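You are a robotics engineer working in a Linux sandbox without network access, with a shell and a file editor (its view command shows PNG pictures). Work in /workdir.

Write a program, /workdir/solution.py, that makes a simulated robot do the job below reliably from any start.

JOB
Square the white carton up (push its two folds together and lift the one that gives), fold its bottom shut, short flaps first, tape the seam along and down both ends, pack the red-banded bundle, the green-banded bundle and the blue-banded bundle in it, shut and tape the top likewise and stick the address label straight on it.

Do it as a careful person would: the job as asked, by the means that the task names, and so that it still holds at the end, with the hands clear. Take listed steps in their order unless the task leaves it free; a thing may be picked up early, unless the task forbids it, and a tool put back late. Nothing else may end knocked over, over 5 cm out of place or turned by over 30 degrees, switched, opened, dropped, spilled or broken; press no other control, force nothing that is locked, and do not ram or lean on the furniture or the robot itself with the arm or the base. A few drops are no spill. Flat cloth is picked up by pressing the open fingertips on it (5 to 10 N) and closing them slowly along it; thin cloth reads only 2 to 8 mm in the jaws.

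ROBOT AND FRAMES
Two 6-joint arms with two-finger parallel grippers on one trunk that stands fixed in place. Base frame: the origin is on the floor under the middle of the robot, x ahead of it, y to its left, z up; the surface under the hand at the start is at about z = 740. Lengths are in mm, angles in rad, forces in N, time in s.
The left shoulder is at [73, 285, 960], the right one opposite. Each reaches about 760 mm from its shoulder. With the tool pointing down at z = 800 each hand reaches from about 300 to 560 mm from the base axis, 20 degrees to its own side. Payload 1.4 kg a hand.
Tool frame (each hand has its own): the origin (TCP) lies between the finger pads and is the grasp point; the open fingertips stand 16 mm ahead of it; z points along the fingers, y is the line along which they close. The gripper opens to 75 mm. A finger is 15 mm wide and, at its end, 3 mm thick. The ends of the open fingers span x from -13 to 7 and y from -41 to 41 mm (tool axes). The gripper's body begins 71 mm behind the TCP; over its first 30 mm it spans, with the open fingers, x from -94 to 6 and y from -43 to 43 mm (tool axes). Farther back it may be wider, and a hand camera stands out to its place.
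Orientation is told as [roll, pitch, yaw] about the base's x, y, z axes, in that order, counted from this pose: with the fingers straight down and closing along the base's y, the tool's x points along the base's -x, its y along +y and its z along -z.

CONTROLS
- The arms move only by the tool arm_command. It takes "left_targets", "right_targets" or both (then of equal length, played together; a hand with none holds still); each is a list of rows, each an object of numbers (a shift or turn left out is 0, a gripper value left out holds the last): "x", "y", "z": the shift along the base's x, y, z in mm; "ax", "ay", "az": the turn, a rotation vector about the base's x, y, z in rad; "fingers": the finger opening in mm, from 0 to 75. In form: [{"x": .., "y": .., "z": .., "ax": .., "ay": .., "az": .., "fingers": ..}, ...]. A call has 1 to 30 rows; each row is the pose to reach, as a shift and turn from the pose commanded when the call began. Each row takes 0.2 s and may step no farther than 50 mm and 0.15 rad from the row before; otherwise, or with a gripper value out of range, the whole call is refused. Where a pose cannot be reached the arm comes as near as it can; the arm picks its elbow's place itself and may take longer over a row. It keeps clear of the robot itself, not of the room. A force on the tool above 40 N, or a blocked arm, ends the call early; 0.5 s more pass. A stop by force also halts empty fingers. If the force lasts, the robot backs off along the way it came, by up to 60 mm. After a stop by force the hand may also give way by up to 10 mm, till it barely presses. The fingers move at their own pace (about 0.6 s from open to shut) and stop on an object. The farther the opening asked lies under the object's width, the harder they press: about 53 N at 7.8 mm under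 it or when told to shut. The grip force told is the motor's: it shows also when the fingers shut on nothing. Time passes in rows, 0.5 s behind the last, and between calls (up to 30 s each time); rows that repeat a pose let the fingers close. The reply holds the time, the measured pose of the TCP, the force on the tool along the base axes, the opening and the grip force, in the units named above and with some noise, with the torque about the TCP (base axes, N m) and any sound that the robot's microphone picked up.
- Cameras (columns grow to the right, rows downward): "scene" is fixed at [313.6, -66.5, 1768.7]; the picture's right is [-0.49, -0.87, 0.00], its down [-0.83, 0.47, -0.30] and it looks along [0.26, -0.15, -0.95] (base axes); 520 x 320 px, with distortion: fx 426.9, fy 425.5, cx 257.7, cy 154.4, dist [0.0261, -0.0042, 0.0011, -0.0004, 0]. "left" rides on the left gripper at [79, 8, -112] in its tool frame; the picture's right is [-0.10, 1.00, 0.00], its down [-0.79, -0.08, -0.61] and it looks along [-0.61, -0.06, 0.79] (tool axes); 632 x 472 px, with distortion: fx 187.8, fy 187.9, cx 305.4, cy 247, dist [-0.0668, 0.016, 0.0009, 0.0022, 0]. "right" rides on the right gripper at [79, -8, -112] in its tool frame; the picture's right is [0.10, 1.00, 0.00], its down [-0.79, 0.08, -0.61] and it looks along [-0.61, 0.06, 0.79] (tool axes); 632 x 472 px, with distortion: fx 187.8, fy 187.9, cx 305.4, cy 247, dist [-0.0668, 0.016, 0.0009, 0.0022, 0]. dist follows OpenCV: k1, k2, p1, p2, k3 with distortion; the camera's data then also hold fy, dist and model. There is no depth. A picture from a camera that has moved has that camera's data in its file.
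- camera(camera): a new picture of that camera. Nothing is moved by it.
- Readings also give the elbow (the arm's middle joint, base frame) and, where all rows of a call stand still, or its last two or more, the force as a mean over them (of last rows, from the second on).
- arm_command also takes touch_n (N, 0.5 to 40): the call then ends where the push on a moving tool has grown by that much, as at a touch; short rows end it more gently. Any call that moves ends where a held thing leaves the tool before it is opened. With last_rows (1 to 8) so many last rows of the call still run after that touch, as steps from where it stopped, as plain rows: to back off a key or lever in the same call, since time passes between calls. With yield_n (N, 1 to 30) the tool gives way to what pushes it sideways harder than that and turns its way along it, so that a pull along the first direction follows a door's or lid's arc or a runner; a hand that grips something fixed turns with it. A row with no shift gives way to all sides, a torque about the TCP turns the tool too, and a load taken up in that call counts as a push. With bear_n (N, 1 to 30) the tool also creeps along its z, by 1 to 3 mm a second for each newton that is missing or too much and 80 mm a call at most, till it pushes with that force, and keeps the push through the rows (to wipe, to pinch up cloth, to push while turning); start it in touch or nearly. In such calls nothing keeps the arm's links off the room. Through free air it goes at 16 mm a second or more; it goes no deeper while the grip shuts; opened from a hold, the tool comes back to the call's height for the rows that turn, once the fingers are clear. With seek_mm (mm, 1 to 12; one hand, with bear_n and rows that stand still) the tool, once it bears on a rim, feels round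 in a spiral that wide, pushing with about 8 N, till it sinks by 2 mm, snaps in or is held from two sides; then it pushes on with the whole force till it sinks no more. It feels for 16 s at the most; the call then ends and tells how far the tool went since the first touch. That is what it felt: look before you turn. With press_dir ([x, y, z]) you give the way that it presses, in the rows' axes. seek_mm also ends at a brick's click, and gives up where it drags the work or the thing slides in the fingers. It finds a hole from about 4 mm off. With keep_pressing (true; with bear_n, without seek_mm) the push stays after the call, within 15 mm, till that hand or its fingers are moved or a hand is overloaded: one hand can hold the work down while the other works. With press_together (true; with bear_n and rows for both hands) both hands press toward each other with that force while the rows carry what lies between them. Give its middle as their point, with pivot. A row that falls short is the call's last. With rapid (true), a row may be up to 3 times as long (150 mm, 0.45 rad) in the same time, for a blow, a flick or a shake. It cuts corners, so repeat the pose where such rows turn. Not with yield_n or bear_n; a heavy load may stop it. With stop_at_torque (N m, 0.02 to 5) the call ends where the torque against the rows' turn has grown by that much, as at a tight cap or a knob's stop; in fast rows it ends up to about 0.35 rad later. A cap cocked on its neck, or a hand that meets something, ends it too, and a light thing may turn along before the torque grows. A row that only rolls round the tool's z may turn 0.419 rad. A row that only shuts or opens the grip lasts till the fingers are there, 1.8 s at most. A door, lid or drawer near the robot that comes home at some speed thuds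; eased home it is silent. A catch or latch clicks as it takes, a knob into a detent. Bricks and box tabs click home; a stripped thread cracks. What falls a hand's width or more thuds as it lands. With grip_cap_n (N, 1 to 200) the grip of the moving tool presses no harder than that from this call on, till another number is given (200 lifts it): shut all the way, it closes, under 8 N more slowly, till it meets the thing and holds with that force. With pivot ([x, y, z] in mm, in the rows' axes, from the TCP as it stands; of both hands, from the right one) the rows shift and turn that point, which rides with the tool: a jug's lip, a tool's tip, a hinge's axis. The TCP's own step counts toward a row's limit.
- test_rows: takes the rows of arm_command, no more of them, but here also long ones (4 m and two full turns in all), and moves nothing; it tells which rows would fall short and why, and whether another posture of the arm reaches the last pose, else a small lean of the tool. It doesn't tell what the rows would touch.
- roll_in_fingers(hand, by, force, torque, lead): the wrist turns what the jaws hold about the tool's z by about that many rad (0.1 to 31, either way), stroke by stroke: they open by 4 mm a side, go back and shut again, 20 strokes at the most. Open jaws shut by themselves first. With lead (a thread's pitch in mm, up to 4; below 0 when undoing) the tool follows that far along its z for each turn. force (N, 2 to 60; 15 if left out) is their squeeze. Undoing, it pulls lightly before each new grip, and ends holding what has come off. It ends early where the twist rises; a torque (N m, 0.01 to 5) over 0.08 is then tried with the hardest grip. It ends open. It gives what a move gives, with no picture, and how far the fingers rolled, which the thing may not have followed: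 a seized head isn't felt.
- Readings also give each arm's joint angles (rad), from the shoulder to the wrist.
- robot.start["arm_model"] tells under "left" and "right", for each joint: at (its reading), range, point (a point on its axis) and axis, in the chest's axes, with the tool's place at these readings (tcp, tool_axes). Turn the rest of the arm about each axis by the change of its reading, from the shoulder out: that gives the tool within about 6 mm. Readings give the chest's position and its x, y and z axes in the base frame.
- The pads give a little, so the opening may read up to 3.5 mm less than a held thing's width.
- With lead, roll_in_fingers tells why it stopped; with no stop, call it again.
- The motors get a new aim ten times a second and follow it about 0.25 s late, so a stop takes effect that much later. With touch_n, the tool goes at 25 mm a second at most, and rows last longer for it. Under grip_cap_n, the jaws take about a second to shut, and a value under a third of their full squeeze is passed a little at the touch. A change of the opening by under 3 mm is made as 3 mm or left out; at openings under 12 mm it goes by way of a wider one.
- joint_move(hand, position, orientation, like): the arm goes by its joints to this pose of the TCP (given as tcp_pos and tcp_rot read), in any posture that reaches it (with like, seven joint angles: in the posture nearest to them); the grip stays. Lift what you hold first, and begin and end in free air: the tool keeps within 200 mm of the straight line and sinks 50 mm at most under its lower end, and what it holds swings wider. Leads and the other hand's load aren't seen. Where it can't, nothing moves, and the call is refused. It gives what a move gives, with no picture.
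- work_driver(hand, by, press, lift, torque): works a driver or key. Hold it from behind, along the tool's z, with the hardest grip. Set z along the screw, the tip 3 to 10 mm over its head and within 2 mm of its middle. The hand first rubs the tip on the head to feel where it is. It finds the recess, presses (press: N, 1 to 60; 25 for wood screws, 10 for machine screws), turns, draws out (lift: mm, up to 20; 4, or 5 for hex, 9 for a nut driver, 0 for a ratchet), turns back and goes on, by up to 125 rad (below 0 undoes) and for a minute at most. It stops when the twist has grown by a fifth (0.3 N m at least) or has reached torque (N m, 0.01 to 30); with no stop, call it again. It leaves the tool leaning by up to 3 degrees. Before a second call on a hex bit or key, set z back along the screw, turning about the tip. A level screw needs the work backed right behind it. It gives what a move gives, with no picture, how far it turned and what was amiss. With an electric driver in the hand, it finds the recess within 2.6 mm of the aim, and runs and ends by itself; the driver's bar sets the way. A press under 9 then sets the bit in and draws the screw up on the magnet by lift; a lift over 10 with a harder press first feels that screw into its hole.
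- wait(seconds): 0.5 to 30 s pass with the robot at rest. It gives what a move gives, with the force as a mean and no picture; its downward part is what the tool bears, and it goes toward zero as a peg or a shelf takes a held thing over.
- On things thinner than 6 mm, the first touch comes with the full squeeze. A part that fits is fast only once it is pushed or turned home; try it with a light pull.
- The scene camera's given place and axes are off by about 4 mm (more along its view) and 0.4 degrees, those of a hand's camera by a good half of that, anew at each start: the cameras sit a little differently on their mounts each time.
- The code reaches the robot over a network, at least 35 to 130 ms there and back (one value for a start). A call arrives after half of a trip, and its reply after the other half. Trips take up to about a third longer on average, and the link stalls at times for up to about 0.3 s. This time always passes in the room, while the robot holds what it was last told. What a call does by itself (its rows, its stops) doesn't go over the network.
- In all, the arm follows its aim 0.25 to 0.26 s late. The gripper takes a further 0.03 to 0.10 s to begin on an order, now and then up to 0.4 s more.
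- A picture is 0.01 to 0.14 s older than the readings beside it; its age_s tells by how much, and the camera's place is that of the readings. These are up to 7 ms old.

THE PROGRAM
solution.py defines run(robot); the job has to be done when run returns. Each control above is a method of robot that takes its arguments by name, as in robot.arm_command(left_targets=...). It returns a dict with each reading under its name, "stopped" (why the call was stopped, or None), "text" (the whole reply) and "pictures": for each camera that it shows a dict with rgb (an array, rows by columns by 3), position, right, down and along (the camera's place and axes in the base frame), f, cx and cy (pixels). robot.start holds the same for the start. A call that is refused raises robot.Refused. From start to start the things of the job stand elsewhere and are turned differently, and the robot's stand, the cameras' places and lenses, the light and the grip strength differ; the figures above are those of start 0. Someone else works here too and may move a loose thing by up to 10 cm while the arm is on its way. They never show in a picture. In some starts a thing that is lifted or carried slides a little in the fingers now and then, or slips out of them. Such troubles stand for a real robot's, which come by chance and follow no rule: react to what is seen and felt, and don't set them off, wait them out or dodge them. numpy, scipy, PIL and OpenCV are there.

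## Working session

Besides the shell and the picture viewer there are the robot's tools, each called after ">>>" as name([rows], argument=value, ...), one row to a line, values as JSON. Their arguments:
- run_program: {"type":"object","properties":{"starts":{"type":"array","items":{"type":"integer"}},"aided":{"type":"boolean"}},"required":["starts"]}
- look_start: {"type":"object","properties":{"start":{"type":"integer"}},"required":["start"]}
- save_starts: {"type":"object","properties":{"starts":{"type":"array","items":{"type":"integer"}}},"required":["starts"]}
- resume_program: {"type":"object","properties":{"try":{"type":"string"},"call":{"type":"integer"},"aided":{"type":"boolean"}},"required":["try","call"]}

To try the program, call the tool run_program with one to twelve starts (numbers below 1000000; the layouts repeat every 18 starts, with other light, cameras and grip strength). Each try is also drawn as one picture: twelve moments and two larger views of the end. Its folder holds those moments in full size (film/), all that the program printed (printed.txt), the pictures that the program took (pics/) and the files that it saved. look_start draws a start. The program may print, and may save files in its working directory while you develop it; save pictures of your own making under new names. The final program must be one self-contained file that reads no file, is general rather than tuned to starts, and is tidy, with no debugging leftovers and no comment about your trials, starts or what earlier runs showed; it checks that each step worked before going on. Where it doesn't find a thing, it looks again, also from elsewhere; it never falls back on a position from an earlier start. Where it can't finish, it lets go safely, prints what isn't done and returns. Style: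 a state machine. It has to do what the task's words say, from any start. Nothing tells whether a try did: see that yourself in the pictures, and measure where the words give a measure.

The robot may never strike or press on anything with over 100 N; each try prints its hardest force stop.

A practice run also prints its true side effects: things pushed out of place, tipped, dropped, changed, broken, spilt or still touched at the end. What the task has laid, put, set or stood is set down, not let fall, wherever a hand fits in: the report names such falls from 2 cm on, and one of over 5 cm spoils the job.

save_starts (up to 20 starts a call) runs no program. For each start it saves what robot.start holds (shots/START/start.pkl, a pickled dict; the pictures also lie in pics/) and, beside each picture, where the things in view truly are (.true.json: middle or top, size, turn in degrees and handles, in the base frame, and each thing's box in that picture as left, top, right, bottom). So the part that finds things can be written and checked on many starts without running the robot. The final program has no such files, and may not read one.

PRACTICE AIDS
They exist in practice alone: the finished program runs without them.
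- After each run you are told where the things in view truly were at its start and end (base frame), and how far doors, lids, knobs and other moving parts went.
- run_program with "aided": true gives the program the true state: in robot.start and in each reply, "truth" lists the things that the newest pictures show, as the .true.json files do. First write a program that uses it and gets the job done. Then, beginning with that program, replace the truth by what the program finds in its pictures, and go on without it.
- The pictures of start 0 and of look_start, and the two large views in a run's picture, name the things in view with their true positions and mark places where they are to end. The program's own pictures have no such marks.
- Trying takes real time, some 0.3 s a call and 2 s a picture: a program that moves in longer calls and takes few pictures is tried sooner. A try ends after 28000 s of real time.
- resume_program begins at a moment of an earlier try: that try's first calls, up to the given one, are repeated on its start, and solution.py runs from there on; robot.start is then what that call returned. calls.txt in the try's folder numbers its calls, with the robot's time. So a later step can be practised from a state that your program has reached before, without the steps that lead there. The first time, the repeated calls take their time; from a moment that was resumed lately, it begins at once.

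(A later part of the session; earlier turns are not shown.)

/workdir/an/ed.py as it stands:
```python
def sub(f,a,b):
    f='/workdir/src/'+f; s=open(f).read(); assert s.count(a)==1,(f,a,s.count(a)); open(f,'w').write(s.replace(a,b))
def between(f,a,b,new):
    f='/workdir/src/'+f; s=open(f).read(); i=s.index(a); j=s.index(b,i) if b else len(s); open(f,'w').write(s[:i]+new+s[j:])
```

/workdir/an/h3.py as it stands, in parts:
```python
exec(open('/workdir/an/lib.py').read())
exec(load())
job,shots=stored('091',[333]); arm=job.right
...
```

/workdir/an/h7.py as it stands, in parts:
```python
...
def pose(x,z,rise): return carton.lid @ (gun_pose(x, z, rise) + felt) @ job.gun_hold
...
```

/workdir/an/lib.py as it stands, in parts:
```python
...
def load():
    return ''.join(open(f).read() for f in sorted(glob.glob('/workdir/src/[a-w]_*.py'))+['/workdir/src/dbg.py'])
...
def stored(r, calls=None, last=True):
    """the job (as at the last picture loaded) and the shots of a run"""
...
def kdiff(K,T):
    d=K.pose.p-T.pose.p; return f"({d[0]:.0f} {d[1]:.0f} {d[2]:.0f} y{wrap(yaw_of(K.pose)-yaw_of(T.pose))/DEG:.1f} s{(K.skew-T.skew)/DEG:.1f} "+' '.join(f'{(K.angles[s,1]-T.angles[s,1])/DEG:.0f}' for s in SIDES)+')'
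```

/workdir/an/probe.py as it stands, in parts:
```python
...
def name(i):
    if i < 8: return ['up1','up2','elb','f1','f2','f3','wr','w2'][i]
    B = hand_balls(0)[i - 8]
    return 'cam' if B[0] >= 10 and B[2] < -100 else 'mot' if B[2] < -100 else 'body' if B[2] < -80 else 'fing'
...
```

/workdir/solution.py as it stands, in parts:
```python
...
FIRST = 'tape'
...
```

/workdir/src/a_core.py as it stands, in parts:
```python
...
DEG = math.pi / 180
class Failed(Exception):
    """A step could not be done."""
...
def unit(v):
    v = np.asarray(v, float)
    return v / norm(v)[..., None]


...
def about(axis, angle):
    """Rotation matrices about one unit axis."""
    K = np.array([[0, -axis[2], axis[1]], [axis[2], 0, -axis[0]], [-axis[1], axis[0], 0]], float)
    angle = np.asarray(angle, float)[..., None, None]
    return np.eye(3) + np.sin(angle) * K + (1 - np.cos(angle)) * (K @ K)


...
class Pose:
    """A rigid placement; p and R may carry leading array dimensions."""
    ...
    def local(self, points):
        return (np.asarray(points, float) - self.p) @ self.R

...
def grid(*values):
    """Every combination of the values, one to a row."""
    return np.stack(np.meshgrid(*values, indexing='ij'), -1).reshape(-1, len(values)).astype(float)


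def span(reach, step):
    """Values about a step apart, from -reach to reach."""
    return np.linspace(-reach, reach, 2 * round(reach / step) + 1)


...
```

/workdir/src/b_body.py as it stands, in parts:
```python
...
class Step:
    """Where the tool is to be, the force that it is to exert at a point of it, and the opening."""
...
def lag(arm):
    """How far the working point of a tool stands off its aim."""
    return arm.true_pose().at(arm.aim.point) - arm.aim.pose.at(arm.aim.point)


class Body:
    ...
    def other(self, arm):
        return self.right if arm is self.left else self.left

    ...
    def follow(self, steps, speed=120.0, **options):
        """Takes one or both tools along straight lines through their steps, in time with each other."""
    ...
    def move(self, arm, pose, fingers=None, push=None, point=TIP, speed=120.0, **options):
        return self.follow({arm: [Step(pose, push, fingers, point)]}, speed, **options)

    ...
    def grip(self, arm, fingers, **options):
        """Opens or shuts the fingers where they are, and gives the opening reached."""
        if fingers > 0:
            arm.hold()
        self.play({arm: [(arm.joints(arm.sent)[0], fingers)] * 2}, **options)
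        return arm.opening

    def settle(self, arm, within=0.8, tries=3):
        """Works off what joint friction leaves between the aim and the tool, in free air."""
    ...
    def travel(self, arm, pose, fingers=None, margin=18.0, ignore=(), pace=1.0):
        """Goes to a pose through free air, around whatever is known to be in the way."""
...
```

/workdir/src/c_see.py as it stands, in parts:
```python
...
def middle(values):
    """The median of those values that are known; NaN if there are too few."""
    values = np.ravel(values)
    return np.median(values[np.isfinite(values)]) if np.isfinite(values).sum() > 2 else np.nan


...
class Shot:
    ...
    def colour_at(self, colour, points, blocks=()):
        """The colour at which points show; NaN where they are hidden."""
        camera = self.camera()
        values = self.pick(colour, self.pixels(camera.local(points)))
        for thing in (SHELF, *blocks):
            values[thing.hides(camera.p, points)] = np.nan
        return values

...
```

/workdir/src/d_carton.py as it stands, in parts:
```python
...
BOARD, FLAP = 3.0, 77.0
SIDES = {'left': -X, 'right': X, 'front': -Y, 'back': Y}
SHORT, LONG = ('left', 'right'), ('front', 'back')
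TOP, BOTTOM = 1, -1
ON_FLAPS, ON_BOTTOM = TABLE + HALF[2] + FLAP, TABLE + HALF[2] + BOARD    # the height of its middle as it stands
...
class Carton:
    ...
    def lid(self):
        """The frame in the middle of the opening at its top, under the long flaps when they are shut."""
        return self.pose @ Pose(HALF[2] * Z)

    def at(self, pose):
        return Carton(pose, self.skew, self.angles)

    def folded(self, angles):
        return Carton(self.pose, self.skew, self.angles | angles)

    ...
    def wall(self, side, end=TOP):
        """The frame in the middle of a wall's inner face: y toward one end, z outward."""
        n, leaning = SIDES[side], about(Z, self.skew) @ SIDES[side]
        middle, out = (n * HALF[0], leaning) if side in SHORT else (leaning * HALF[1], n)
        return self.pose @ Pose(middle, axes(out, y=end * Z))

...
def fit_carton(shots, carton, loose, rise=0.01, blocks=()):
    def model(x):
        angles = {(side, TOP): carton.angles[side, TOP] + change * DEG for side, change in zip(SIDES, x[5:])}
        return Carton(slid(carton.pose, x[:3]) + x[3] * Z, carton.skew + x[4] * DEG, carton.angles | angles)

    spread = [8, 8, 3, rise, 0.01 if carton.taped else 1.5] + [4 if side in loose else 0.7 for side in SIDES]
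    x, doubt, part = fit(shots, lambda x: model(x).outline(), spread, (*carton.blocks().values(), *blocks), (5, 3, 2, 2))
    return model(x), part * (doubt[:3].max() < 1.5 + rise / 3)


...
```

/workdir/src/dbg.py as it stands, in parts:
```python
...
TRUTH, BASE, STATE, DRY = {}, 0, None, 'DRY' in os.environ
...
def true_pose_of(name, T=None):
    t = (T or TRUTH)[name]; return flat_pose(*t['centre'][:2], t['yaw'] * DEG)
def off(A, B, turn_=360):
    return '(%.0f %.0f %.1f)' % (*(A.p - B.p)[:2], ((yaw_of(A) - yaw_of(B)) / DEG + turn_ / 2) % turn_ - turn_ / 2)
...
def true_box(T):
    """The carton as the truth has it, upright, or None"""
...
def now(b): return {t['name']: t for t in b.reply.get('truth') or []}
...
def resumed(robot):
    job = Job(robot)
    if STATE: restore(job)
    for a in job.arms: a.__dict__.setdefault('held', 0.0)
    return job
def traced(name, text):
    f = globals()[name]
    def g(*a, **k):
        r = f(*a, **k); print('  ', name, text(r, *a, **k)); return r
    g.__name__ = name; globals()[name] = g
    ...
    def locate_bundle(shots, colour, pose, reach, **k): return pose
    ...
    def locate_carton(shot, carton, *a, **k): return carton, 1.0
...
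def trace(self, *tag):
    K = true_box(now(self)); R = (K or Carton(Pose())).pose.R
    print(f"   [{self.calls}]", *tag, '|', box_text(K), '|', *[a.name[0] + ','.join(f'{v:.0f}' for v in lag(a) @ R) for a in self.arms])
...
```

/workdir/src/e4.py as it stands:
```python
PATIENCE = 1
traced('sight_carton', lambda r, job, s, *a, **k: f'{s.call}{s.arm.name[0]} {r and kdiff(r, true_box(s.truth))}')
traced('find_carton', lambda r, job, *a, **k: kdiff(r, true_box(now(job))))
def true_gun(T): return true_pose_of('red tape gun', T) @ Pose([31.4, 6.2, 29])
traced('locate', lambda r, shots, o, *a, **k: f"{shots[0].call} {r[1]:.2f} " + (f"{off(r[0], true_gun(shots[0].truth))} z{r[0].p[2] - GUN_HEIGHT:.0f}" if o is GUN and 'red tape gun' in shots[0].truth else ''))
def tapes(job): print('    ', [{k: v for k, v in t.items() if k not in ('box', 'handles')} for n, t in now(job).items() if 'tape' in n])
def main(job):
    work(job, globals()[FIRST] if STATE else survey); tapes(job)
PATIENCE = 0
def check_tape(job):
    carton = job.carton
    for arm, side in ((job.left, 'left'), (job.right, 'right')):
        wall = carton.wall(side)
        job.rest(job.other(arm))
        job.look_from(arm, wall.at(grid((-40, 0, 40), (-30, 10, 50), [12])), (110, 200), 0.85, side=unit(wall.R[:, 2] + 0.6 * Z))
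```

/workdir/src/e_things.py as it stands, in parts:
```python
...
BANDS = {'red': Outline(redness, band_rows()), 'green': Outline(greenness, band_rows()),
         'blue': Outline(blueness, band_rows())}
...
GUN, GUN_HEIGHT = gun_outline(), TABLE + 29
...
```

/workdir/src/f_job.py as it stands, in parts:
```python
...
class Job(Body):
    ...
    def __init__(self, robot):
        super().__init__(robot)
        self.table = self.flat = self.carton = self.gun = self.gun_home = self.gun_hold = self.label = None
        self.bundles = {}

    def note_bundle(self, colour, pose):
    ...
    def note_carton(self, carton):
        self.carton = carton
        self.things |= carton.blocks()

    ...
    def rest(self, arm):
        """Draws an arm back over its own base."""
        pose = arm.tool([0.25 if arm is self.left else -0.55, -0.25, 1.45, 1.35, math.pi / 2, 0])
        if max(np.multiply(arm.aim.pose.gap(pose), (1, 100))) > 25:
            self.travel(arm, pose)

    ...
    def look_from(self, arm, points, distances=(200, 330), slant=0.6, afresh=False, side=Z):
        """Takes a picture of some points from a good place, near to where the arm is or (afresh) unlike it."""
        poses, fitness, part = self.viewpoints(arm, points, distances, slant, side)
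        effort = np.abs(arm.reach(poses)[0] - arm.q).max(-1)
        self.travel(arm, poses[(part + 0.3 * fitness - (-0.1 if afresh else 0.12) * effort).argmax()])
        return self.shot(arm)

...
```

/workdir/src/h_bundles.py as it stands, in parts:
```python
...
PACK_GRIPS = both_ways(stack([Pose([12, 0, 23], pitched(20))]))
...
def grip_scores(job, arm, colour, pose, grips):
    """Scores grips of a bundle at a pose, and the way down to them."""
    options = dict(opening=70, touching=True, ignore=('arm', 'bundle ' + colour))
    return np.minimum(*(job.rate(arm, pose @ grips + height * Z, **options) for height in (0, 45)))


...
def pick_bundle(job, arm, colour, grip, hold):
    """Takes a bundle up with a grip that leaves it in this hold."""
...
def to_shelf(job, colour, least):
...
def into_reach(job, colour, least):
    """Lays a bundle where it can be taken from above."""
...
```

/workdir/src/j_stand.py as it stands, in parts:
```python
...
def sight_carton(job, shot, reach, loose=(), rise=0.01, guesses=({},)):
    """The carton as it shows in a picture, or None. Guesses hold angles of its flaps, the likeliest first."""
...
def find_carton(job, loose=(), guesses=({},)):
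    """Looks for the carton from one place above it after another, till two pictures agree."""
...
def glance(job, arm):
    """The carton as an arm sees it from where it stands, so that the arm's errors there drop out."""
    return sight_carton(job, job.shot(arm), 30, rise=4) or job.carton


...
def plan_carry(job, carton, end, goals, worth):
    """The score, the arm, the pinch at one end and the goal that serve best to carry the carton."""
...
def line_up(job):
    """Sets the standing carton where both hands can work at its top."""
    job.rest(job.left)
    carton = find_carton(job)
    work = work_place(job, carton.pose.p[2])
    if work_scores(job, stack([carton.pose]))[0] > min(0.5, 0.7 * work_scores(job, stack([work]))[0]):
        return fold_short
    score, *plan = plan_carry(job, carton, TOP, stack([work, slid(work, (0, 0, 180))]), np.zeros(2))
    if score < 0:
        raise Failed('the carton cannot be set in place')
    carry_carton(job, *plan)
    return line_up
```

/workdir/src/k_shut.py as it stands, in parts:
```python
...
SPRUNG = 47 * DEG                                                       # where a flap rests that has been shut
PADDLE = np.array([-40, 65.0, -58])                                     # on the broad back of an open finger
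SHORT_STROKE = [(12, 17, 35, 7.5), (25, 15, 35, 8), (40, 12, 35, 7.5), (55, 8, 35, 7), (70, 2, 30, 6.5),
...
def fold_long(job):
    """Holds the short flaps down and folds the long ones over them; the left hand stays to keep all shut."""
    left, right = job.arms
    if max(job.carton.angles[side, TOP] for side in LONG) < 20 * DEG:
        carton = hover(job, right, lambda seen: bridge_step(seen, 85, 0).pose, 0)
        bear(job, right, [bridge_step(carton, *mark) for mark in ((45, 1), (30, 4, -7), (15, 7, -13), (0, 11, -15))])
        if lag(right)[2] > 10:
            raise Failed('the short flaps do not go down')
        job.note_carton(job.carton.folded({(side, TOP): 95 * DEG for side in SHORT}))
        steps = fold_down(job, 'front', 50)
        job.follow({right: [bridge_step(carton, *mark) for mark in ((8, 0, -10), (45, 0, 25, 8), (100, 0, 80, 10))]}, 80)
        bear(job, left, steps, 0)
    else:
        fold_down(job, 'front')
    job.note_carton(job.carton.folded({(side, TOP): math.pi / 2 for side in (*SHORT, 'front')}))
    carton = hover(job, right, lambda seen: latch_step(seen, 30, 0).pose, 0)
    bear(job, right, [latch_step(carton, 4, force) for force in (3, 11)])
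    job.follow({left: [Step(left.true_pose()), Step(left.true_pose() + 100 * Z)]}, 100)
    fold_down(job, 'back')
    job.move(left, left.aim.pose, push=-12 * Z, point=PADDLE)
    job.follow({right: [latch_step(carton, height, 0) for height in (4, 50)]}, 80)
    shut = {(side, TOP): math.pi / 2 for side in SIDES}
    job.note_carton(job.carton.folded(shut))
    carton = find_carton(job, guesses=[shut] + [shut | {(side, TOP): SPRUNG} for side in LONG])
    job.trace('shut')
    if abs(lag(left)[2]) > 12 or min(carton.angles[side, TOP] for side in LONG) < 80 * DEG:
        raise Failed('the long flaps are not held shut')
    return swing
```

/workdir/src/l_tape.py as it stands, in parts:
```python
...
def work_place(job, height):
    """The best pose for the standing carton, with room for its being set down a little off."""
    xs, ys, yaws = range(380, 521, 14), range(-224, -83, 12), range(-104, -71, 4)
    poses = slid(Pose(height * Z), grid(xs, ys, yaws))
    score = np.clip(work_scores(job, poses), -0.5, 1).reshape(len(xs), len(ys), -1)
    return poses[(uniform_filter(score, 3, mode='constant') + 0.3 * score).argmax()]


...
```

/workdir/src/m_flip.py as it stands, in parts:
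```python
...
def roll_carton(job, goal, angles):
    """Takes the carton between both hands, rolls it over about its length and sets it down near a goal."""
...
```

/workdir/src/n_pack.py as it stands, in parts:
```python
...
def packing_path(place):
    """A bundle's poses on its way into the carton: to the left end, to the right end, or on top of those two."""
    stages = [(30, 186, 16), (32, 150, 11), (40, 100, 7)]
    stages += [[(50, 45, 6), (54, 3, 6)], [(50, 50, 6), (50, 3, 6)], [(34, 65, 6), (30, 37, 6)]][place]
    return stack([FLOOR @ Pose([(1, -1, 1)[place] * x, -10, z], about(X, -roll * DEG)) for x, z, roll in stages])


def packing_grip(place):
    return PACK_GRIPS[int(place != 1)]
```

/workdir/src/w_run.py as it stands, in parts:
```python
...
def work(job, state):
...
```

View /workdir/v/a.png

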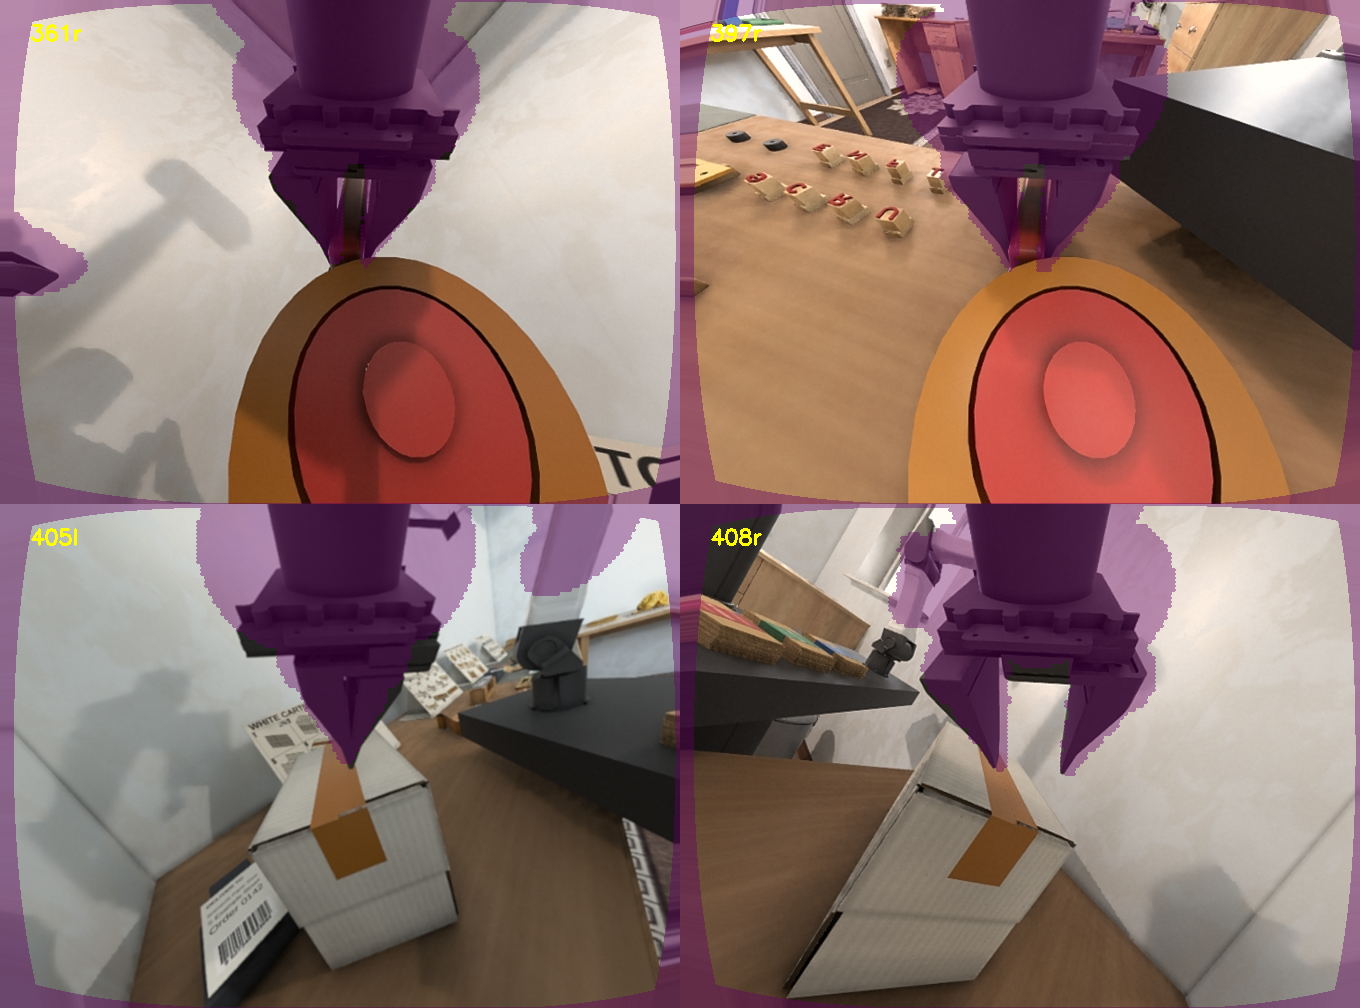

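```bash
cd /workdir && cat src/h_bundles.py; tail -32 old/x/x_pack.py | cut -c1-250; sed -n 20,74p src/e_things.py
```

```text
# ---------------------------------------------------------------- handling the bundles

def both_ways(poses):
    return join(poses, Pose(R=about(Z, math.pi)) @ poses)


def pitched(degrees):
    return about(Y, np.asarray(degrees) * DEG) @ READ_UPRIGHT


def bundle_grips():
    """Grips of a bundle, a row for each place and pitch, with the holds that they turn into, and their costs.

    The first of a row is square; the others are askew, and the bundle turns true as the fingers shut.
    """
    rows, slants = grid((0, -20, 20, -32, 32), span(70, 10)), grid((0, -10, 10, -20, 20), (0, -11, 11, -22, 22))
    middles, turns = Pose(rows[:, None, :1] * X + 17 * Z), pitched(rows[:, 1])[:, None]
    square = Pose((6 + np.abs(slants[:, :1]) / 2 + 0 * rows[:, None, :1]) * Z, turns.repeat(len(slants), 1))
    grips = middles @ Pose(R=about(Z, slants[:, 1] * DEG) @ about(X, slants[:, 0] * DEG)) @ square
    balls, shifts = hand_balls(74), span(8, 2)[:, None] * Y
    room = np.array([(bundle_block(Pose()).distance((grips + shift).at(balls[:, :3])) - balls[:, 3]).min(-1)
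                     for shift in shifts])
    cost = (np.abs(rows) @ [1 / 200, 1 / 600] + np.maximum(np.abs(rows[:, 1]) - 45, 0) / 150)[:, None]
    cost = cost + np.abs(slants) @ [1 / 70, 1 / 90] + np.maximum(5 - room.max(0), 0) ** 2 / 25
    centred = shifts[(room - np.abs(shifts[:, 1:2, None]) / 100).argmax(0)]
    return both_ways(grips + centred), both_ways(middles @ square), np.tile(cost, (2, 1))


BUNDLE_BALLS = grid((-40, -13, 13, 40), (-18.5, 18.5), (9, 25), [9])
FOOT = grid((-49, -16, 16, 49), (-27.5, 0, 27.5), [17])
GRIPS, HOLDS, GRIP_COSTS = bundle_grips()
PACK_GRIPS = both_ways(stack([Pose([12, 0, 23], pitched(20))]))
SHELF_PLACES = slid(Pose(SHELF_TOP * Z), grid((75, 100), (-105, -10, 85), (-15, 0, 15)))


def grip_scores(job, arm, colour, pose, grips):
    """Scores grips of a bundle at a pose, and the way down to them."""
    options = dict(opening=70, touching=True, ignore=('arm', 'bundle ' + colour))
    return np.minimum(*(job.rate(arm, pose @ grips + height * Z, **options) for height in (0, 45)))


def find_bundle(job, colour):
    """Looks for a bundle where it was last, and then all over the table."""
    pose = job.bundles[colour]
    arm = job.nearer_arm(pose.p)
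    job.rest(job.other(arm))
    found = locate_bundle([job.look_from(arm, pose.at(FOOT + 20 * Z))], colour, pose, 130)
    if not found:
        job.rest(job.left)
        found = locate_bundle(overview(job), colour, flat_pose(450, -150, 0), (350, 500))
    if not found:
        raise Failed(f'the {colour}-banded bundle is lost')
    job.note_bundle(colour, found)


def pick_bundle(job, arm, colour, grip, hold):
    """Takes a bundle up with a grip that leaves it in this hold."""
    planned = job.bundles[colour]
    job.rest(job.other(arm))
    job.travel(arm, planned @ grip + 50 * Z, 74)
    pose = locate_bundle([job.shot(arm)], colour, planned, 120, rise=5)
    job.note_bundle(colour, pose) if pose else find_bundle(job, colour)
    if not pose or np.max(np.divide(planned.gap(pose), (30, 0.3))) > 1 or arm.reach(pose @ grip)[1] < -0.01:
        raise Failed(f'the {colour}-banded bundle is not where it was')
    job.move(arm, pose @ grip + 38 * Z)
    job.settle(arm, 1.5)
    job.move(arm, pose @ grip, speed=60)
    job.settle(arm, 2)
    if arm.true_pose().p[2] > arm.aim.pose.p[2] + 4 or not 46 < job.grip(arm, 0) < 67:
        job.grip(arm, 74)
        job.shift(arm, 50 * Z)
        raise Failed(f'the {colour}-banded bundle was not gripped')
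    del job.things['bundle ' + colour]
    arm.hold(hold, BUNDLE_BALLS, 0.8)
    job.shift(arm, 45 * Z, speed=80)


def carry_bundle(job, arm, colour, grip, hold, goal):
    pick_bundle(job, arm, colour, grip, hold)
    job.travel(arm, goal @ hold + 30 * Z)
    job.settle(arm, 3)
    job.move(arm, goal @ hold, speed=40)
    job.grip(arm, 72)
    job.note_bundle(colour, goal)
    job.shift(arm, 50 * Z)
    found = locate_bundle([job.shot(arm)], colour, goal, 30)
    job.note_bundle(colour, found) if found else find_bundle(job, colour)


def move_bundle(job, colour, goals, worth, good, least):
    """Carries a bundle to the goal of most worth that is good. Tells whether a grip above the least served."""
    goals, worth = goals[worth > 0], np.tile(worth[worth > 0], 2)
    goals, options = join(goals, goals @ Pose(R=about(Z, math.pi))), []
    for arm in job.arms:
        scores = grip_scores(job, arm, colour, job.bundles[colour], GRIPS)
        scores = np.where(scores > 0.15, np.minimum(scores, 0.8) - GRIP_COSTS, -9)
        usable = np.flatnonzero(scores.max(1) > least)
        ease = arm.reach(goals[:, None] @ HOLDS[usable, 0])[1] / 0.2
        total = np.where(ease > 0.25, worth[:, None] + 0.3 * np.minimum(ease, 1) + scores.max(1)[usable], -9)
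        for k in np.flatnonzero(total.max(1, initial=-9) > -9):
            options += [(total[k, n], arm, goals[k], usable[n], scores[usable[n]].argmax())
                        for n in np.argsort(-total[k])[:4] if total[k, n] > -9]
    for _, arm, goal, number, slant in sorted(options, key=lambda option: -option[0])[:400]:
        if grip_scores(job, arm, colour, goal, HOLDS[[number], slant])[0] > 0.3 and good(goal):
            carry_bundle(job, arm, colour, GRIPS[number, slant], HOLDS[number, slant], goal)
            return True
    return False


def to_shelf(job, colour, least):
    room = np.min([np.full(len(SHELF_PLACES.p), 60.0)]
                  + [bundle_block(pose).distance(SHELF_PLACES.at(FOOT)).min(-1)
                     for other, pose in job.bundles.items() if other != colour], 0)
    ease = np.minimum(*(job.right.reach(SHELF_PLACES[:, None] @ PACK_GRIPS + height * Z)[1] for height in (0, 60)))
    worth = np.where(room > 22, np.minimum(ease.max(1) / 0.25, 1), -1)
    return move_bundle(job, colour, SHELF_PLACES, worth - norm(SHELF_PLACES.p - job.bundles[colour].p) / 1500,
                       lambda goal: grip_scores(job, job.right, colour, goal, PACK_GRIPS).max() > 0.3, least)


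def into_reach(job, colour, least):
    """Lays a bundle where it can be taken from above."""
    pose = job.bundles[colour]
    goals = slid(pose, grid(span(240, 30), span(240, 30), np.arange(0, 180, 30)))
    room = job.table_room(goals.at(FOOT), ('bundle ' + colour,))
    goals, room = goals[room > 12], room[room > 12]
    upright = HOLDS[(HOLDS.R[:, 0, 2, 2] < -0.75) & (HOLDS.p[:, 0, 0] == 0), 0]
    ease = np.max([np.clip(arm.reach(goals[:, None] @ upright)[1] / 0.2, 0, 1).sum(1) for arm in job.arms], 0)
    worth = np.minimum(ease / 6, 1) + np.minimum(room, 40) / 100 - norm(goals.p - pose.p) / 1000 - 0.5
    return move_bundle(job, colour, goals, worth, lambda goal: max(
        grip_scores(job, arm, colour, goal, upright).max() for arm in job.arms) > 0.5, least)


def shelve(job):
    """Makes room on the table: the bundles wait on the robot's own shelf till the carton is ready."""
    for colour in BANDS:
        if 'bundle ' + colour not in job.things:
            find_bundle(job, colour)
    lying = [colour for colour, pose in job.bundles.items() if pose.p[2] < TABLE + 20]
    if not lying:
        return place_flat
    for least in (0.4, 0.1, -1):
        if any(move(job, colour, least) for move in (to_shelf, into_reach) for colour in lying):
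            return shelve
    raise Failed('no bundle can be reached')
    g = G[r.argmax()]; print('move', c, arm.name, carry, round(score, 2), P.p[i], round(yaw_of(P[i]) / DEG)); rest(b, b.other(arm))
    if carry: grasp(b, arm, c, B, g); b.travel(arm, P[i] @ g + 30 * Z); b.settle(arm); b.move(arm, P[i] @ g, speed=50); release(b, arm, 70); b.move(arm, P[i] @ g + 45 * Z)
    else: slide(b, arm, [B.toward(P[i], u) for u in np.linspace(0, 1, 5)], g, SLIDES[1][ks[r.argmax()]], 6); print(TRUTH[c + '-banded bundle'])
    put_bundle(b, c, P[i]); return P[i]
def rest(b, arm):
    P = arm.tool([0.25 if arm is b.left else -0.55, -0.25, 1.45, 1.35, math.pi / 2, 0])
    if arm.aim.pose.gap(P)[0] > 5: b.travel(arm, P)
def shelve(b, T, K, todo):
    S = stack([flat_pose(x, y, a * DEG, SHELF_TOP) for x in (60, 85) for y in (-105, -10, 85) for a in (-15, 0, 15)])
    for _ in range(8):
        if not todo: return
        for k in todo:
            if not DRY or k not in MEMO: MEMO[k] = true_bundle(k)
            put_bundle(b, k, MEMO[k])
        room = np.min([np.full(len(S.p), 60.0)] + [t.distance(S.at(FOOT)).min(-1) for n, t in b.things.items() if n.startswith('bundle')], 0)
        value = np.where(room > 15, packable(b, S), -1)
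        for k in todo:
            moved = move_bundle(b, T, k, MEMO[k], S, value, lambda P: pick_scores(b, b.right, 'bundle ' + k, P, (), PACK_GRIPS).max() > 0.4)
            if moved: MEMO[k] = moved; todo.remove(k); break
        else:
            for k in todo:
                P, room = spots_on(b, T, ('bundle ' + k,)); near = norm(P.p - MEMO[k].p) < 200; P, room = P[near], room[near]
                value = np.max([np.clip(a.reach(P[:, None] @ GRIPS)[1] / 0.2, 0, 1).sum(1) for a in b.arms], 0) / 20 + np.minimum(room, 40) / 100 - 0.4
                moved = move_bundle(b, T, k, MEMO[k], P, np.minimum(value, 1), lambda P: max(pick_scores(b, a, 'bundle ' + k, P).max() for a in b.arms) > 0.5)
                if moved: MEMO[k] = moved; break
            else: raise Failed('stuck')
def pack(b, T, K, c, place):
    R = b.right; name = 'bundle ' + c; B = MEMO[c] if DRY else true_bundle(c); r = pick_scores(b, R, name, B, (), PACK_GRIPS); path = packing_path(K, place)
    print('pack', c, r, b.rate(R, path, opening=60, ignore=('arm', 'carton')), hand_room(K, path, 70)); rest(b, b.left); grasp(b, R, c, B, PACK_GRIPS[r.argmax()])
    b.travel(R, path[0] + 6 * Z, margin=10); b.settle(R); snap(b, R, 'over' + c); K = show_box(b); K.pose = level(K.pose); path = packing_path(K, place)
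    for n in range(1, 5): b.move(R, path[n], speed=60); show_box(b, n); brief(b, R)
    release(b, R, 70); snap(b, R, 'in' + c); b.follow({R: [Step(path[n]) for n in (3, 2, 1, 0)]}, 80); snap(b, R, 'out' + c); K = show_box(b); t = TRUTH[c + '-banded bundle']; print(K.pose.local(t['centre']), t['yaw'], t['tilt']); K.pose = level(K.po


def band_rows(x=18.5, y=28.0, z=32.5):
    """The band round a bundle, which lies along x."""
    rows = []
    for s in (1, -1):
        rows += edge((s * x, -y, z), (s * x, y, z), s * X, spacing=4)
        for height, out, face, across in ((z, s * Y, Z, s * Y), (z, Z, s * Y, Z), (0, -Z, s * Y, 0 * Z)):
            rows += edge((-x, s * y, height), (x, s * y, height), out, face, across, 4)
        for end in (1, -1):
            rows += edge((end * x, s * y, 0), (end * x, s * y, z), end * X, s * Y, spacing=4)
    return rows


BANDS = {'red': Outline(redness, band_rows()), 'green': Outline(greenness, band_rows()),
         'blue': Outline(blueness, band_rows())}


def gun_outline():
    """The red hub and handle of the tape gun, which lies on its side; x runs from the handle to the hub."""
    ways = about(Z, np.arange(36) * 10 * DEG)
    rows = [(37 * R[:, 0] + 26 * Z, R[:, 1], R[:, 0], Z, 0 * Z) for R in ways]
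    rows += edge((-192, -35, 14), (-192, -13, 14), -X, Z, -X)
    for y, out in ((-35, -Y), (-13, Y)):
        rows += edge((-192, y, 14), (-64, y, 14), out, Z, out, 6)
        rows += edge((-192, y, -14), (-64, y, -14), -Z, out, spacing=6)
    return Outline(redness, rows)


GUN, GUN_HEIGHT = gun_outline(), TABLE + 29
LABEL, LABEL_HEIGHT = Outline(whiteness, rectangle((-38, -57), (38, 57), 0)), TABLE + 75    # -y is its free end
LEAN = Pose(2 * Z, about(X, 59.2 * DEG))    # the leaflet's sheet, from the middle of its lower edge
LEAFLET = Outline(whiteness, edge((-210, 0, 0), (210, 0, 0), -Y, spacing=10)
                  + edge((-210, 0, 0), (-210, 190, 0), -X, spacing=10)
                  + edge((210, 0, 0), (210, 190, 0), X, spacing=10)).at(LEAN)
TABLE_SIDE = Outline(warmth, edge((0, -250, 0), (0, 350, 0), -X, spacing=10))
BUNDLE = np.array([98.0, 55.0, 34.0])


def locate_bundle(shots, colour, pose, reach, rise=0.01):
    """A bundle's pose near a first one, or None."""
    band = BANDS[colour]
    found, part = locate(shots, band, pose, reach, 90, 9, rise=rise)
    inner, outer = (middle([shot.colour_at(band.colour, found.at(grid((-x, x), span(22, 11), [32.5]))) for shot in shots])
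                    for x in (14, 34))
    return slid(found, (0, 0, 180 * (found.R[:, 0] @ pose.R[:, 0] < 0))) if part > 0.35 and inner > outer + 0.12 else None


def bundle_block(pose):
    return block(pose, BUNDLE * [-0.5, -0.5, 0], BUNDLE * [0.5, 0.5, 1])


def gun_blocks(pose):
    return {'gun body': block(pose, (-60, -75, -29), (125, 58, 29)),
            'gun handle': block(pose, (-195, -38, -29), (-60, -10, 15))}
```

```bash
cd /workdir && grep -n "def packing_path" -A8 old/x/x_pack.py | cut -c1-250; grep -l "^pack " runs/*/printed.txt | tail -2 | while read f; do echo $f; grep -v '^ *$' $f | sed "s,  *, ,g" | cut -c1-150 | tail -36; done | tail -40; cat > an/h8.py <<'EOF'
exec(open('/workdir/an/lib.py').read())
exec(load())
job,shots=stored('097',[405,408])
for s,side in zip(shots,SHORT):
    K=true_box(s.truth); K=locate_carton(s,job.carton,30,{},4); print(K[1],kdiff(K[0],true_box(s.truth))); K=K[0]; w=K.wall(side)
    print(np.round(s.colour_at(warmth,w.at(grid((40,25,10,0,-10),span(48,8),[3]))).reshape(5,-1),2))
    print(np.round(s.colour_at(warmth,K.lid.at(grid(span(100,50),span(48,8),[3]))).reshape(5,-1),2))
EOF
sed -i 's/exec(load())/exec(real())/' an/h8.py; python3 an/h8.py
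```

```text
18:def packing_path(K, place):
19-    """Tool poses that take a bundle down into the carton: to its far end, its near end, or on top of those two."""
20-    t = K.pose.R[:, 0] * np.sign(K.pose.R[1, 0]); F = Pose(K.pose.p - 44.5 * Z, axes(Z, x=t)); end = (1, -1, 1)[place]
21-    stages = [(30, 186, 16), (32, 150, 11), (40, 100, 7)] + [[(50, 45, 6), (54, 3, 6)], [(50, 50, 6), (50, 3, 6)], [(34, 65, 6), (30, 37, 6)]][place]
22-    return stack([F @ Pose([end * s, -10, h], about(X, -roll * DEG)) @ PACK_GRIPS[int(end > 0)] for s, h, roll in stages])
23-FOOT = np.array([(x, y, 17) for x in (-49, -16, 16, 49) for y in (-27.5, 27.5)] + [(-49, 0, 17), (49, 0, 17)])
24-def put_bundle(b, c, B): b.things['bundle ' + c] = block(B, (-49, -27.5, 0), (49, 27.5, 34))
25-def floor_room(b, T, points, ignore):
26-    least = T.local(points)[..., :2].min(-1) + 10
 ~~~~~^^^^^^^^^^^^^^^^^^^^^^
 File "solution.py", line 1183, in grasp
 P = B @ g; b.travel(arm, P + 45 * Z, 70); b.settle(arm); snap(b, arm, 'pre' + c); b.move(arm, P, speed=60); b.settle(arm, 2); o = b.grip(arm, 0); b.t
 ~~~~~~~~^^^^^^^^^^^^^^^^^^^^^
 File "solution.py", line 517, in travel
 raise Failed(f'the {arm.name} arm cannot reach {np.round(pose.p)}')
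<run_path>.Failed: the right arm cannot reach [569. 134. 808.]
runs/074_start1/printed.txt
[397] box [ 446. -148. 793.] yaw -97 xz 0.00 zz 1.00 th 87 Lb90? Rb90 Fb90 Bb90 fit 3
move green left True 1.46 [ 60. 125. 856.] -15
grasp green 54.3 54.3 [585.0, 136.0, 791.0] [585. 142. 792.]
pack green 0.52 42
grasp green 54.3 54.3 [55.0, 128.0, 911.0] [ 54. 127. 910.]
[431]1 box [ 437. -150. 793.] yaw -91 xz -0.00 zz 1.00 th 87 Lb90 Rb90? Fb90 Bb90
 r [453. -90. 912.] off[0. 0. 3.] F[ 0. -1. -0.]
[432]2 box [ 437. -150. 793.] yaw -91 xz -0.00 zz 1.00 th 87 Lb90 Rb90? Fb90 Bb90
 r [454. -84. 872.] off[-0. -1. 3.] F[-1. 0. -1.]
[433]3 box [ 437. -151. 793.] yaw -91 xz -0.00 zz 1.00 th 87 Lb90 Rb90 Fb90 Bb90
 r [454. -81. 836.] off[-0. 1. 2.] F[-1. -0. 0.]
[434]4 box [ 437. -151. 793.] yaw -91 xz -0.00 zz 1.00 th 87 Lb90 Rb90 Fb90 Bb90
 r [439. -82. 803.] off[-2. -1. 2.] F[2. 0. 0.]
[435]5 box [ 437. -150. 793.] yaw -91 xz 0.00 zz 1.00 th 87 Lb90 Rb90 Fb90 Bb90
 r [433. -80. 791.] off[11. -1. 25.] F[ 4. 2. -9.]
[440] box [ 441. -148. 793.] yaw -94 xz -0.00 zz 1.00 th 87 Lb90 Rb90? Fb90 Bb90
[-57.42 6.95 152.71] -101.0 32
pack blue 0.76 18
grasp blue 54.3 54.3 [43.0, -148.0, 915.0] [ 43. -148. 914.]
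[456]1 box [ 440. -149. 793.] yaw -94 xz 0.00 zz 1.00 th 87 Lb90? Rb90 Fb90 Bb90
 r [ 440. -148. 910.] off[-1. -0. 5.] F[-2. 1. -0.]
[457]2 box [ 440. -149. 793.] yaw -94 xz 0.00 zz 1.00 th 87 Lb90? Rb90 Fb90 Bb90
 r [ 440. -149. 872.] off[-0. -1. 6.] F[-1. -0. -1.]
[458]3 box [ 440. -149. 793.] yaw -94 xz 0.00 zz 1.00 th 87 Lb90? Rb90 Fb90 Bb90
 r [ 439. -149. 836.] off[-2. -1. 6.] F[-1. -0. 0.]
[459]4 box [ 440. -148. 793.] yaw -94 xz -0.00 zz 1.00 th 87 Lb90 Rb90 Fb90 Bb90
 r [ 430. -148. 817.] off[-3. -1. 6.] F[-2. 0. 0.]
[460]5 box [ 439. -148. 793.] yaw -94 xz -0.00 zz 1.00 th 87 Lb90 Rb90 Fb90 Bb90
 r [ 424. -147. 800.] off[ 2. -0. 6.] F[3. 0. 1.]
[465] box [ 439. -148. 793.] yaw -94 xz 0.00 zz 1.00 th 87 Lb90? Rb90 Fb90 Bb90 fit 3
[ 3.43 -11.5 2.88] -95.0 13
[(3, array([ 13.14, 23.2 , -30.19])), (90, array([-25.58, -57.54, -19.19])), (13, array([ 3.43, -11.52, 2.81]))]
0.3613861386138614 (-11 -4 1 y-5.9 s-0 -0 0 4 -6)
[[0.08 0.08 0.08 0.08 0.08 0.08 0.07 0.07 0.07 0.07 0.07 0.07 0.07]
 [0.08 0.08 0.07 0.08 0.08 0.35 0.3  0.35 0.43 0.28 0.29 0.34 0.28]
 [0.08 0.08 0.08 0.08 0.13 1.28 1.29 1.26 1.23 1.2  1.13 1.12 0.37]
 [0.08 0.08 0.08 0.08 0.22 1.31 1.31 1.32 1.25 1.22 1.17 1.15 0.69]
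 [0.09 0.08 0.08 0.08 0.36 1.33 1.28 1.27 1.26 1.21 1.19 1.18 0.86]]
[[0.08 0.07 0.08 0.26 0.82 0.81 0.82 0.83 0.83 0.13 0.08 0.08 0.08]
 [0.08 0.08 0.09 0.09 0.6  0.72 0.71 0.72 0.72 0.63 0.09 0.08 0.08]
 [0.09 0.09 0.09 0.1   nan  nan  nan  nan 0.63 0.62 0.31 0.08 0.08]
 [0.08 0.08 0.1   nan  nan  nan  nan  nan  nan 0.5  0.48 0.12 0.07]
 [ nan  nan  nan  nan  nan  nan  nan  nan  nan  nan  nan 0.52 0.38]]
0.4304635761589404 (-10 -2 -1 y4.3 s-4 0 0 3 -6)
[[0.2  0.2  0.19 0.19 0.18 0.19 0.18 0.18 0.19 0.18 0.18 0.19 0.17]
 [0.2  0.2  0.2  0.19 0.19 0.42 0.54 0.49 0.51 0.54 0.56 0.72 0.56]
 [0.2  0.2  0.2  0.19 0.19 0.49 1.1  1.09 1.05 1.06 1.05 1.05 1.04]
 [0.2  0.2  0.2  0.19 0.2  0.55 1.09 1.1  1.09 1.06 1.04 1.04 1.03]
 [0.2  0.2  0.21 0.2  0.2  0.52 1.12 1.13 1.11 1.1  1.08 1.08 1.04]]
[[0.12 0.13 0.18 0.23  nan  nan  nan  nan  nan  nan  nan  nan  nan]
 [0.16 0.17 0.16 0.16 0.17  nan  nan  nan  nan  nan  nan  nan 0.16]
 [0.17 0.17 0.17 0.18 0.32 0.55  nan  nan  nan 0.58 0.35 0.16 0.16]
 [0.15 0.16 0.16 0.16 0.62 0.65 0.64 0.68 0.68 0.54 0.18 0.16 0.16]
 [0.14 0.14 0.14 0.23 0.68 0.64 0.65 0.68 0.67 0.29 0.15 0.14 0.14]]
```

```bash
cd /workdir && cat > /tmp/e.py <<'EOF'
import sys; sys.path.insert(0,'/workdir/an')
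from ed import *
s=open('/workdir/src/l_tape.py').read()
s=s[:s.index('def check_tape')]+'''def check_tape(job):
    """Sees that the lid stays shut by itself, and that the tape runs over it and down both ends."""
    job.rest(job.left)
    carton = find_carton(job, guesses=LID_GUESSES)
    if min(carton.angles[side, TOP] for side in LONG) < 80 * DEG:
        raise Failed('the tape does not keep the flaps shut')
    for arm, side in zip(job.arms[::-1], SHORT[::-1]):
        wall, across = carton.wall(side), span(42, 6)
        rows = [wall.at(grid(across, [up], [BOARD + 1])) for up in (15, 28)]
        rows += [carton.lid.at(grid([x * SIDES[side][0]], across, [BOARD + 1])) for x in (60, 90)]
        job.rest(job.other(arm))
        shot = job.look_from(arm, np.vstack(rows), (130, 230), 0.85, side=unit(wall.R[:, 2] + Z))
        colours = shot.colour_at(warmth, np.array(rows))
        brown = colours > middle(colours[:, [0, 1, -2, -1]]) + 0.25
        job.trace(side, brown.sum(1), np.isnan(colours).sum(1))
        if ((brown | np.isnan(colours)).sum(1) < 4).any():
            raise Failed(f'the tape does not run down the {side} end')
    return return_gun if carton.taped else turn_over


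def take_label(job):
    return None
'''
open('/workdir/src/l_tape.py','w').write(s)
between('k_shut.py',"    shut = {(side, TOP): math.pi / 2 for side in SIDES}","    job.trace('shut')","""    job.note_carton(job.carton.folded(SHUT))
    carton = find_carton(job, guesses=LID_GUESSES)
""")
sub('k_shut.py',"PADDLE = np.array","""SHUT = {(side, TOP): math.pi / 2 for side in SIDES}
LID_GUESSES = [SHUT | {(side, TOP): SPRUNG for side in sides} for sides in ((), ('front',), ('back',), SIDES)]
PADDLE = np.array""")
sub('d_carton.py',"""    spread = [8, 8, 3, rise, 0.01 if carton.taped else 1.5] + [4 if side in loose else 0.7 for side in SIDES]
""","""    spread = [8, 8, 3, rise, 0.01 if carton.taped else 1.5]
    spread += [4 if side in loose else 0.7 if carton.angles[side, TOP] < 85 * DEG else 0.01 for side in SIDES]
""")
sub('f_job.py',"        self.bundles = {}\n","        self.bundles, self.packed = {}, []\n")
sub('j_stand.py',"""        return fold_short
    score, *plan = plan_carry(job, carton, TOP""","""        return pack if carton.taped and len(job.packed) < len(BANDS) else fold_short
    score, *plan = plan_carry(job, carton, TOP""")
open('/workdir/src/m_flip.py','a').write('''

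def turn_over(job):
    """Stands the carton on its taped bottom."""
    job.rest(job.left)
    roll_carton(job, work_place(job, ON_BOTTOM) @ Pose(R=about(X, math.pi)), (math.pi, -math.pi))
    return line_up
''')
open('/workdir/src/n_pack.py','a').write('''

def pack(job):
    """Lays the next bundle in the carton."""
    arm, place = job.right, len(job.packed)
    colour, bundles, hold = list(BANDS)[place], packing_path(place), packing_grip(place)
    scores = grip_scores(job, arm, colour, job.bundles[colour], PACK_GRIPS)
    job.trace(colour, scores)
    if scores.max() < 0.1:
        if not any(to_shelf(job, colour, least) or into_reach(job, colour, least) for least in (0.1, -1)):
            raise Failed(f'the {colour}-banded bundle cannot be reached')
        return pack
    pick_bundle(job, arm, colour, *[PACK_GRIPS[scores.argmax()]] * 2)
    job.travel(arm, job.carton.pose @ bundles[0] @ hold + 6 * Z, margin=10)
    path = glance(job, arm).pose @ bundles @ hold
    job.move(arm, path[0])
    job.settle(arm, 2)
    for stage in range(1, len(path.p)):
        job.move(arm, path[stage], speed=60)
        job.trace(stage)
        if lag(arm)[2] > 12:
            job.follow({arm: [Step(pose) for pose in path[stage - 1::-1]]}, 80)
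            raise Failed(f'the {colour}-banded bundle does not go in')
    job.grip(arm, 70)
    job.packed.append(colour)
    job.follow({arm: [Step(pose) for pose in path[-2::-1]]}, 80)
    shot = job.shot(arm)
    carton = sight_carton(job, shot, 30, rise=4) or job.carton
    found = locate_bundle([shot], colour, carton.pose @ bundles[-1], 25, rise=10)
    job.trace('in', found and carton.pose.local(found.p))
    return pack if place < 2 else line_up
''')
sub('dbg.py',"    for a in job.arms: a.__dict__.setdefault('held', 0.0)\n","    for a in job.arms: a.__dict__.setdefault('held', 0.0)\n    job.__dict__.setdefault('packed', [])\n")
EOF
python3 /tmp/e.py; cat > src/e2.py <<'EOF'
PATIENCE = 0
traced('sight_carton', lambda r, job, s, *a, **k: f'{s.call}{s.arm.name[0]} {r and kdiff(r, true_box(s.truth))}')
traced('find_carton', lambda r, job, *a, **k: kdiff(r, true_box(now(job))))
def true_gun(T): return true_pose_of('red tape gun', T) @ Pose([31.4, 6.2, 29])
traced('locate', lambda r, shots, o, *a, **k: f"{shots[0].call} {r[1]:.2f} " + (f"{off(r[0], true_gun(shots[0].truth))} z{r[0].p[2] - GUN_HEIGHT:.0f}" if o is GUN and 'red tape gun' in shots[0].truth else ''))
def main(job):
    work(job, globals()[FIRST] if STATE else survey)
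EOF
cp src/e2.py src/e4.py; echo "UNTIL = ('fold_short',)
if DRY:
    def check_tape(job): return turn_over" >> src/e4.py; ./go.sh e4.py 097 402 60 | cut -c1-120
```

```text
state of call (402, 'check_tape')
   [406] 0 0 | no box | l0,0,0 r0,0,0
   [407] 0 3 | no box | l0,0,0 r0,0,0
   [408] 0 6.5 | no box | l0,0,0 r0,0,0
   [409] 2 6.5 | no box | l0,0,0 r0,0,0
   [410] 4 6.5 | no box | l0,0,0 r0,0,0
   [411] 6 6.5 | no box | l0,0,0 r0,0,0
   [412] 8 6.5 | no box | l0,0,0 r0,0,0
   [413] 10 6.5 | no box | l0,0,0 r0,0,0
   [414] 12 6.5 | no box | l0,0,0 r0,0,0
   [415] 13 6.5 | no box | l0,0,0 r0,0,0
   [416] 14 6.5 | no box | l0,0,0 r0,0,0
   [417] 14 0 | no box | l0,0,0 r0,0,0
   [418] 14 0 | no box | l0,0,0 r0,0,0
[418] -> line_up t=750 real=4
   sight_carton 421r ?
   sight_carton 423r ?
   find_carton ?
   sight_carton 426l ?
   [428] at the flap | no box | l0,0,0 r0,0,0
   [430] lifted | no box | l0,0,0 r0,0,0
   [431] carried | no box | l0,0,0 r0,0,0
   [433] down | no box | l0,0,0 r0,0,0
   [435] let go | no box | l0,0,0 r0,0,0
[435] -> line_up t=750 real=8
   sight_carton 438r ?
   sight_carton 440r ?
   find_carton ?
[440] -> pack t=750 real=10
   [440] red [ 0.73 -1.68] | no box | l0,0,0 r0,0,0
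   sight_carton 448r ?
   [450] 1 | no box | l0,0,0 r0,0,0
   [451] 2 | no box | l0,0,0 r0,0,0
   [452] 3 | no box | l0,0,0 r0,0,0
   [453] 4 | no box | l0,0,0 r0,0,0
   sight_carton 456r ?
   [456] in [-54.   10.  -41.5] | no box | l0,0,0 r0,0,0
[456] -> pack t=750 real=11
   [456] green [ 0.65 -2.77] | no box | l0,0,0 r0,0,0
   sight_carton 464r ?
   [466] 1 | no box | l0,0,0 r0,0,0
   [467] 2 | no box | l0,0,0 r0,0,0
   [468] 3 | no box | l0,0,0 r0,0,0
   [469] 4 | no box | l0,0,0 r0,0,0
   sight_carton 472r ?
   [472] in [ 50.   10.  -41.5] | no box | l0,0,0 r0,0,0
[472] -> pack t=750 real=12
   [472] blue [-1.06  0.6 ] | no box | l0,0,0 r0,0,0
   sight_carton 480r ?
   [482] 1 | no box | l0,0,0 r0,0,0
   [483] 2 | no box | l0,0,0 r0,0,0
   [484] 3 | no box | l0,0,0 r0,0,0
   [485] 4 | no box | l0,0,0 r0,0,0
   sight_carton 488r ?
   [488] in [-30.   10.   -7.5] | no box | l0,0,0 r0,0,0
[488] -> line_up t=750 real=12
   sight_carton 490r ?
   sight_carton 493r ?
   find_carton ?
[493] -> fold_short t=750 real=14
end 493
```

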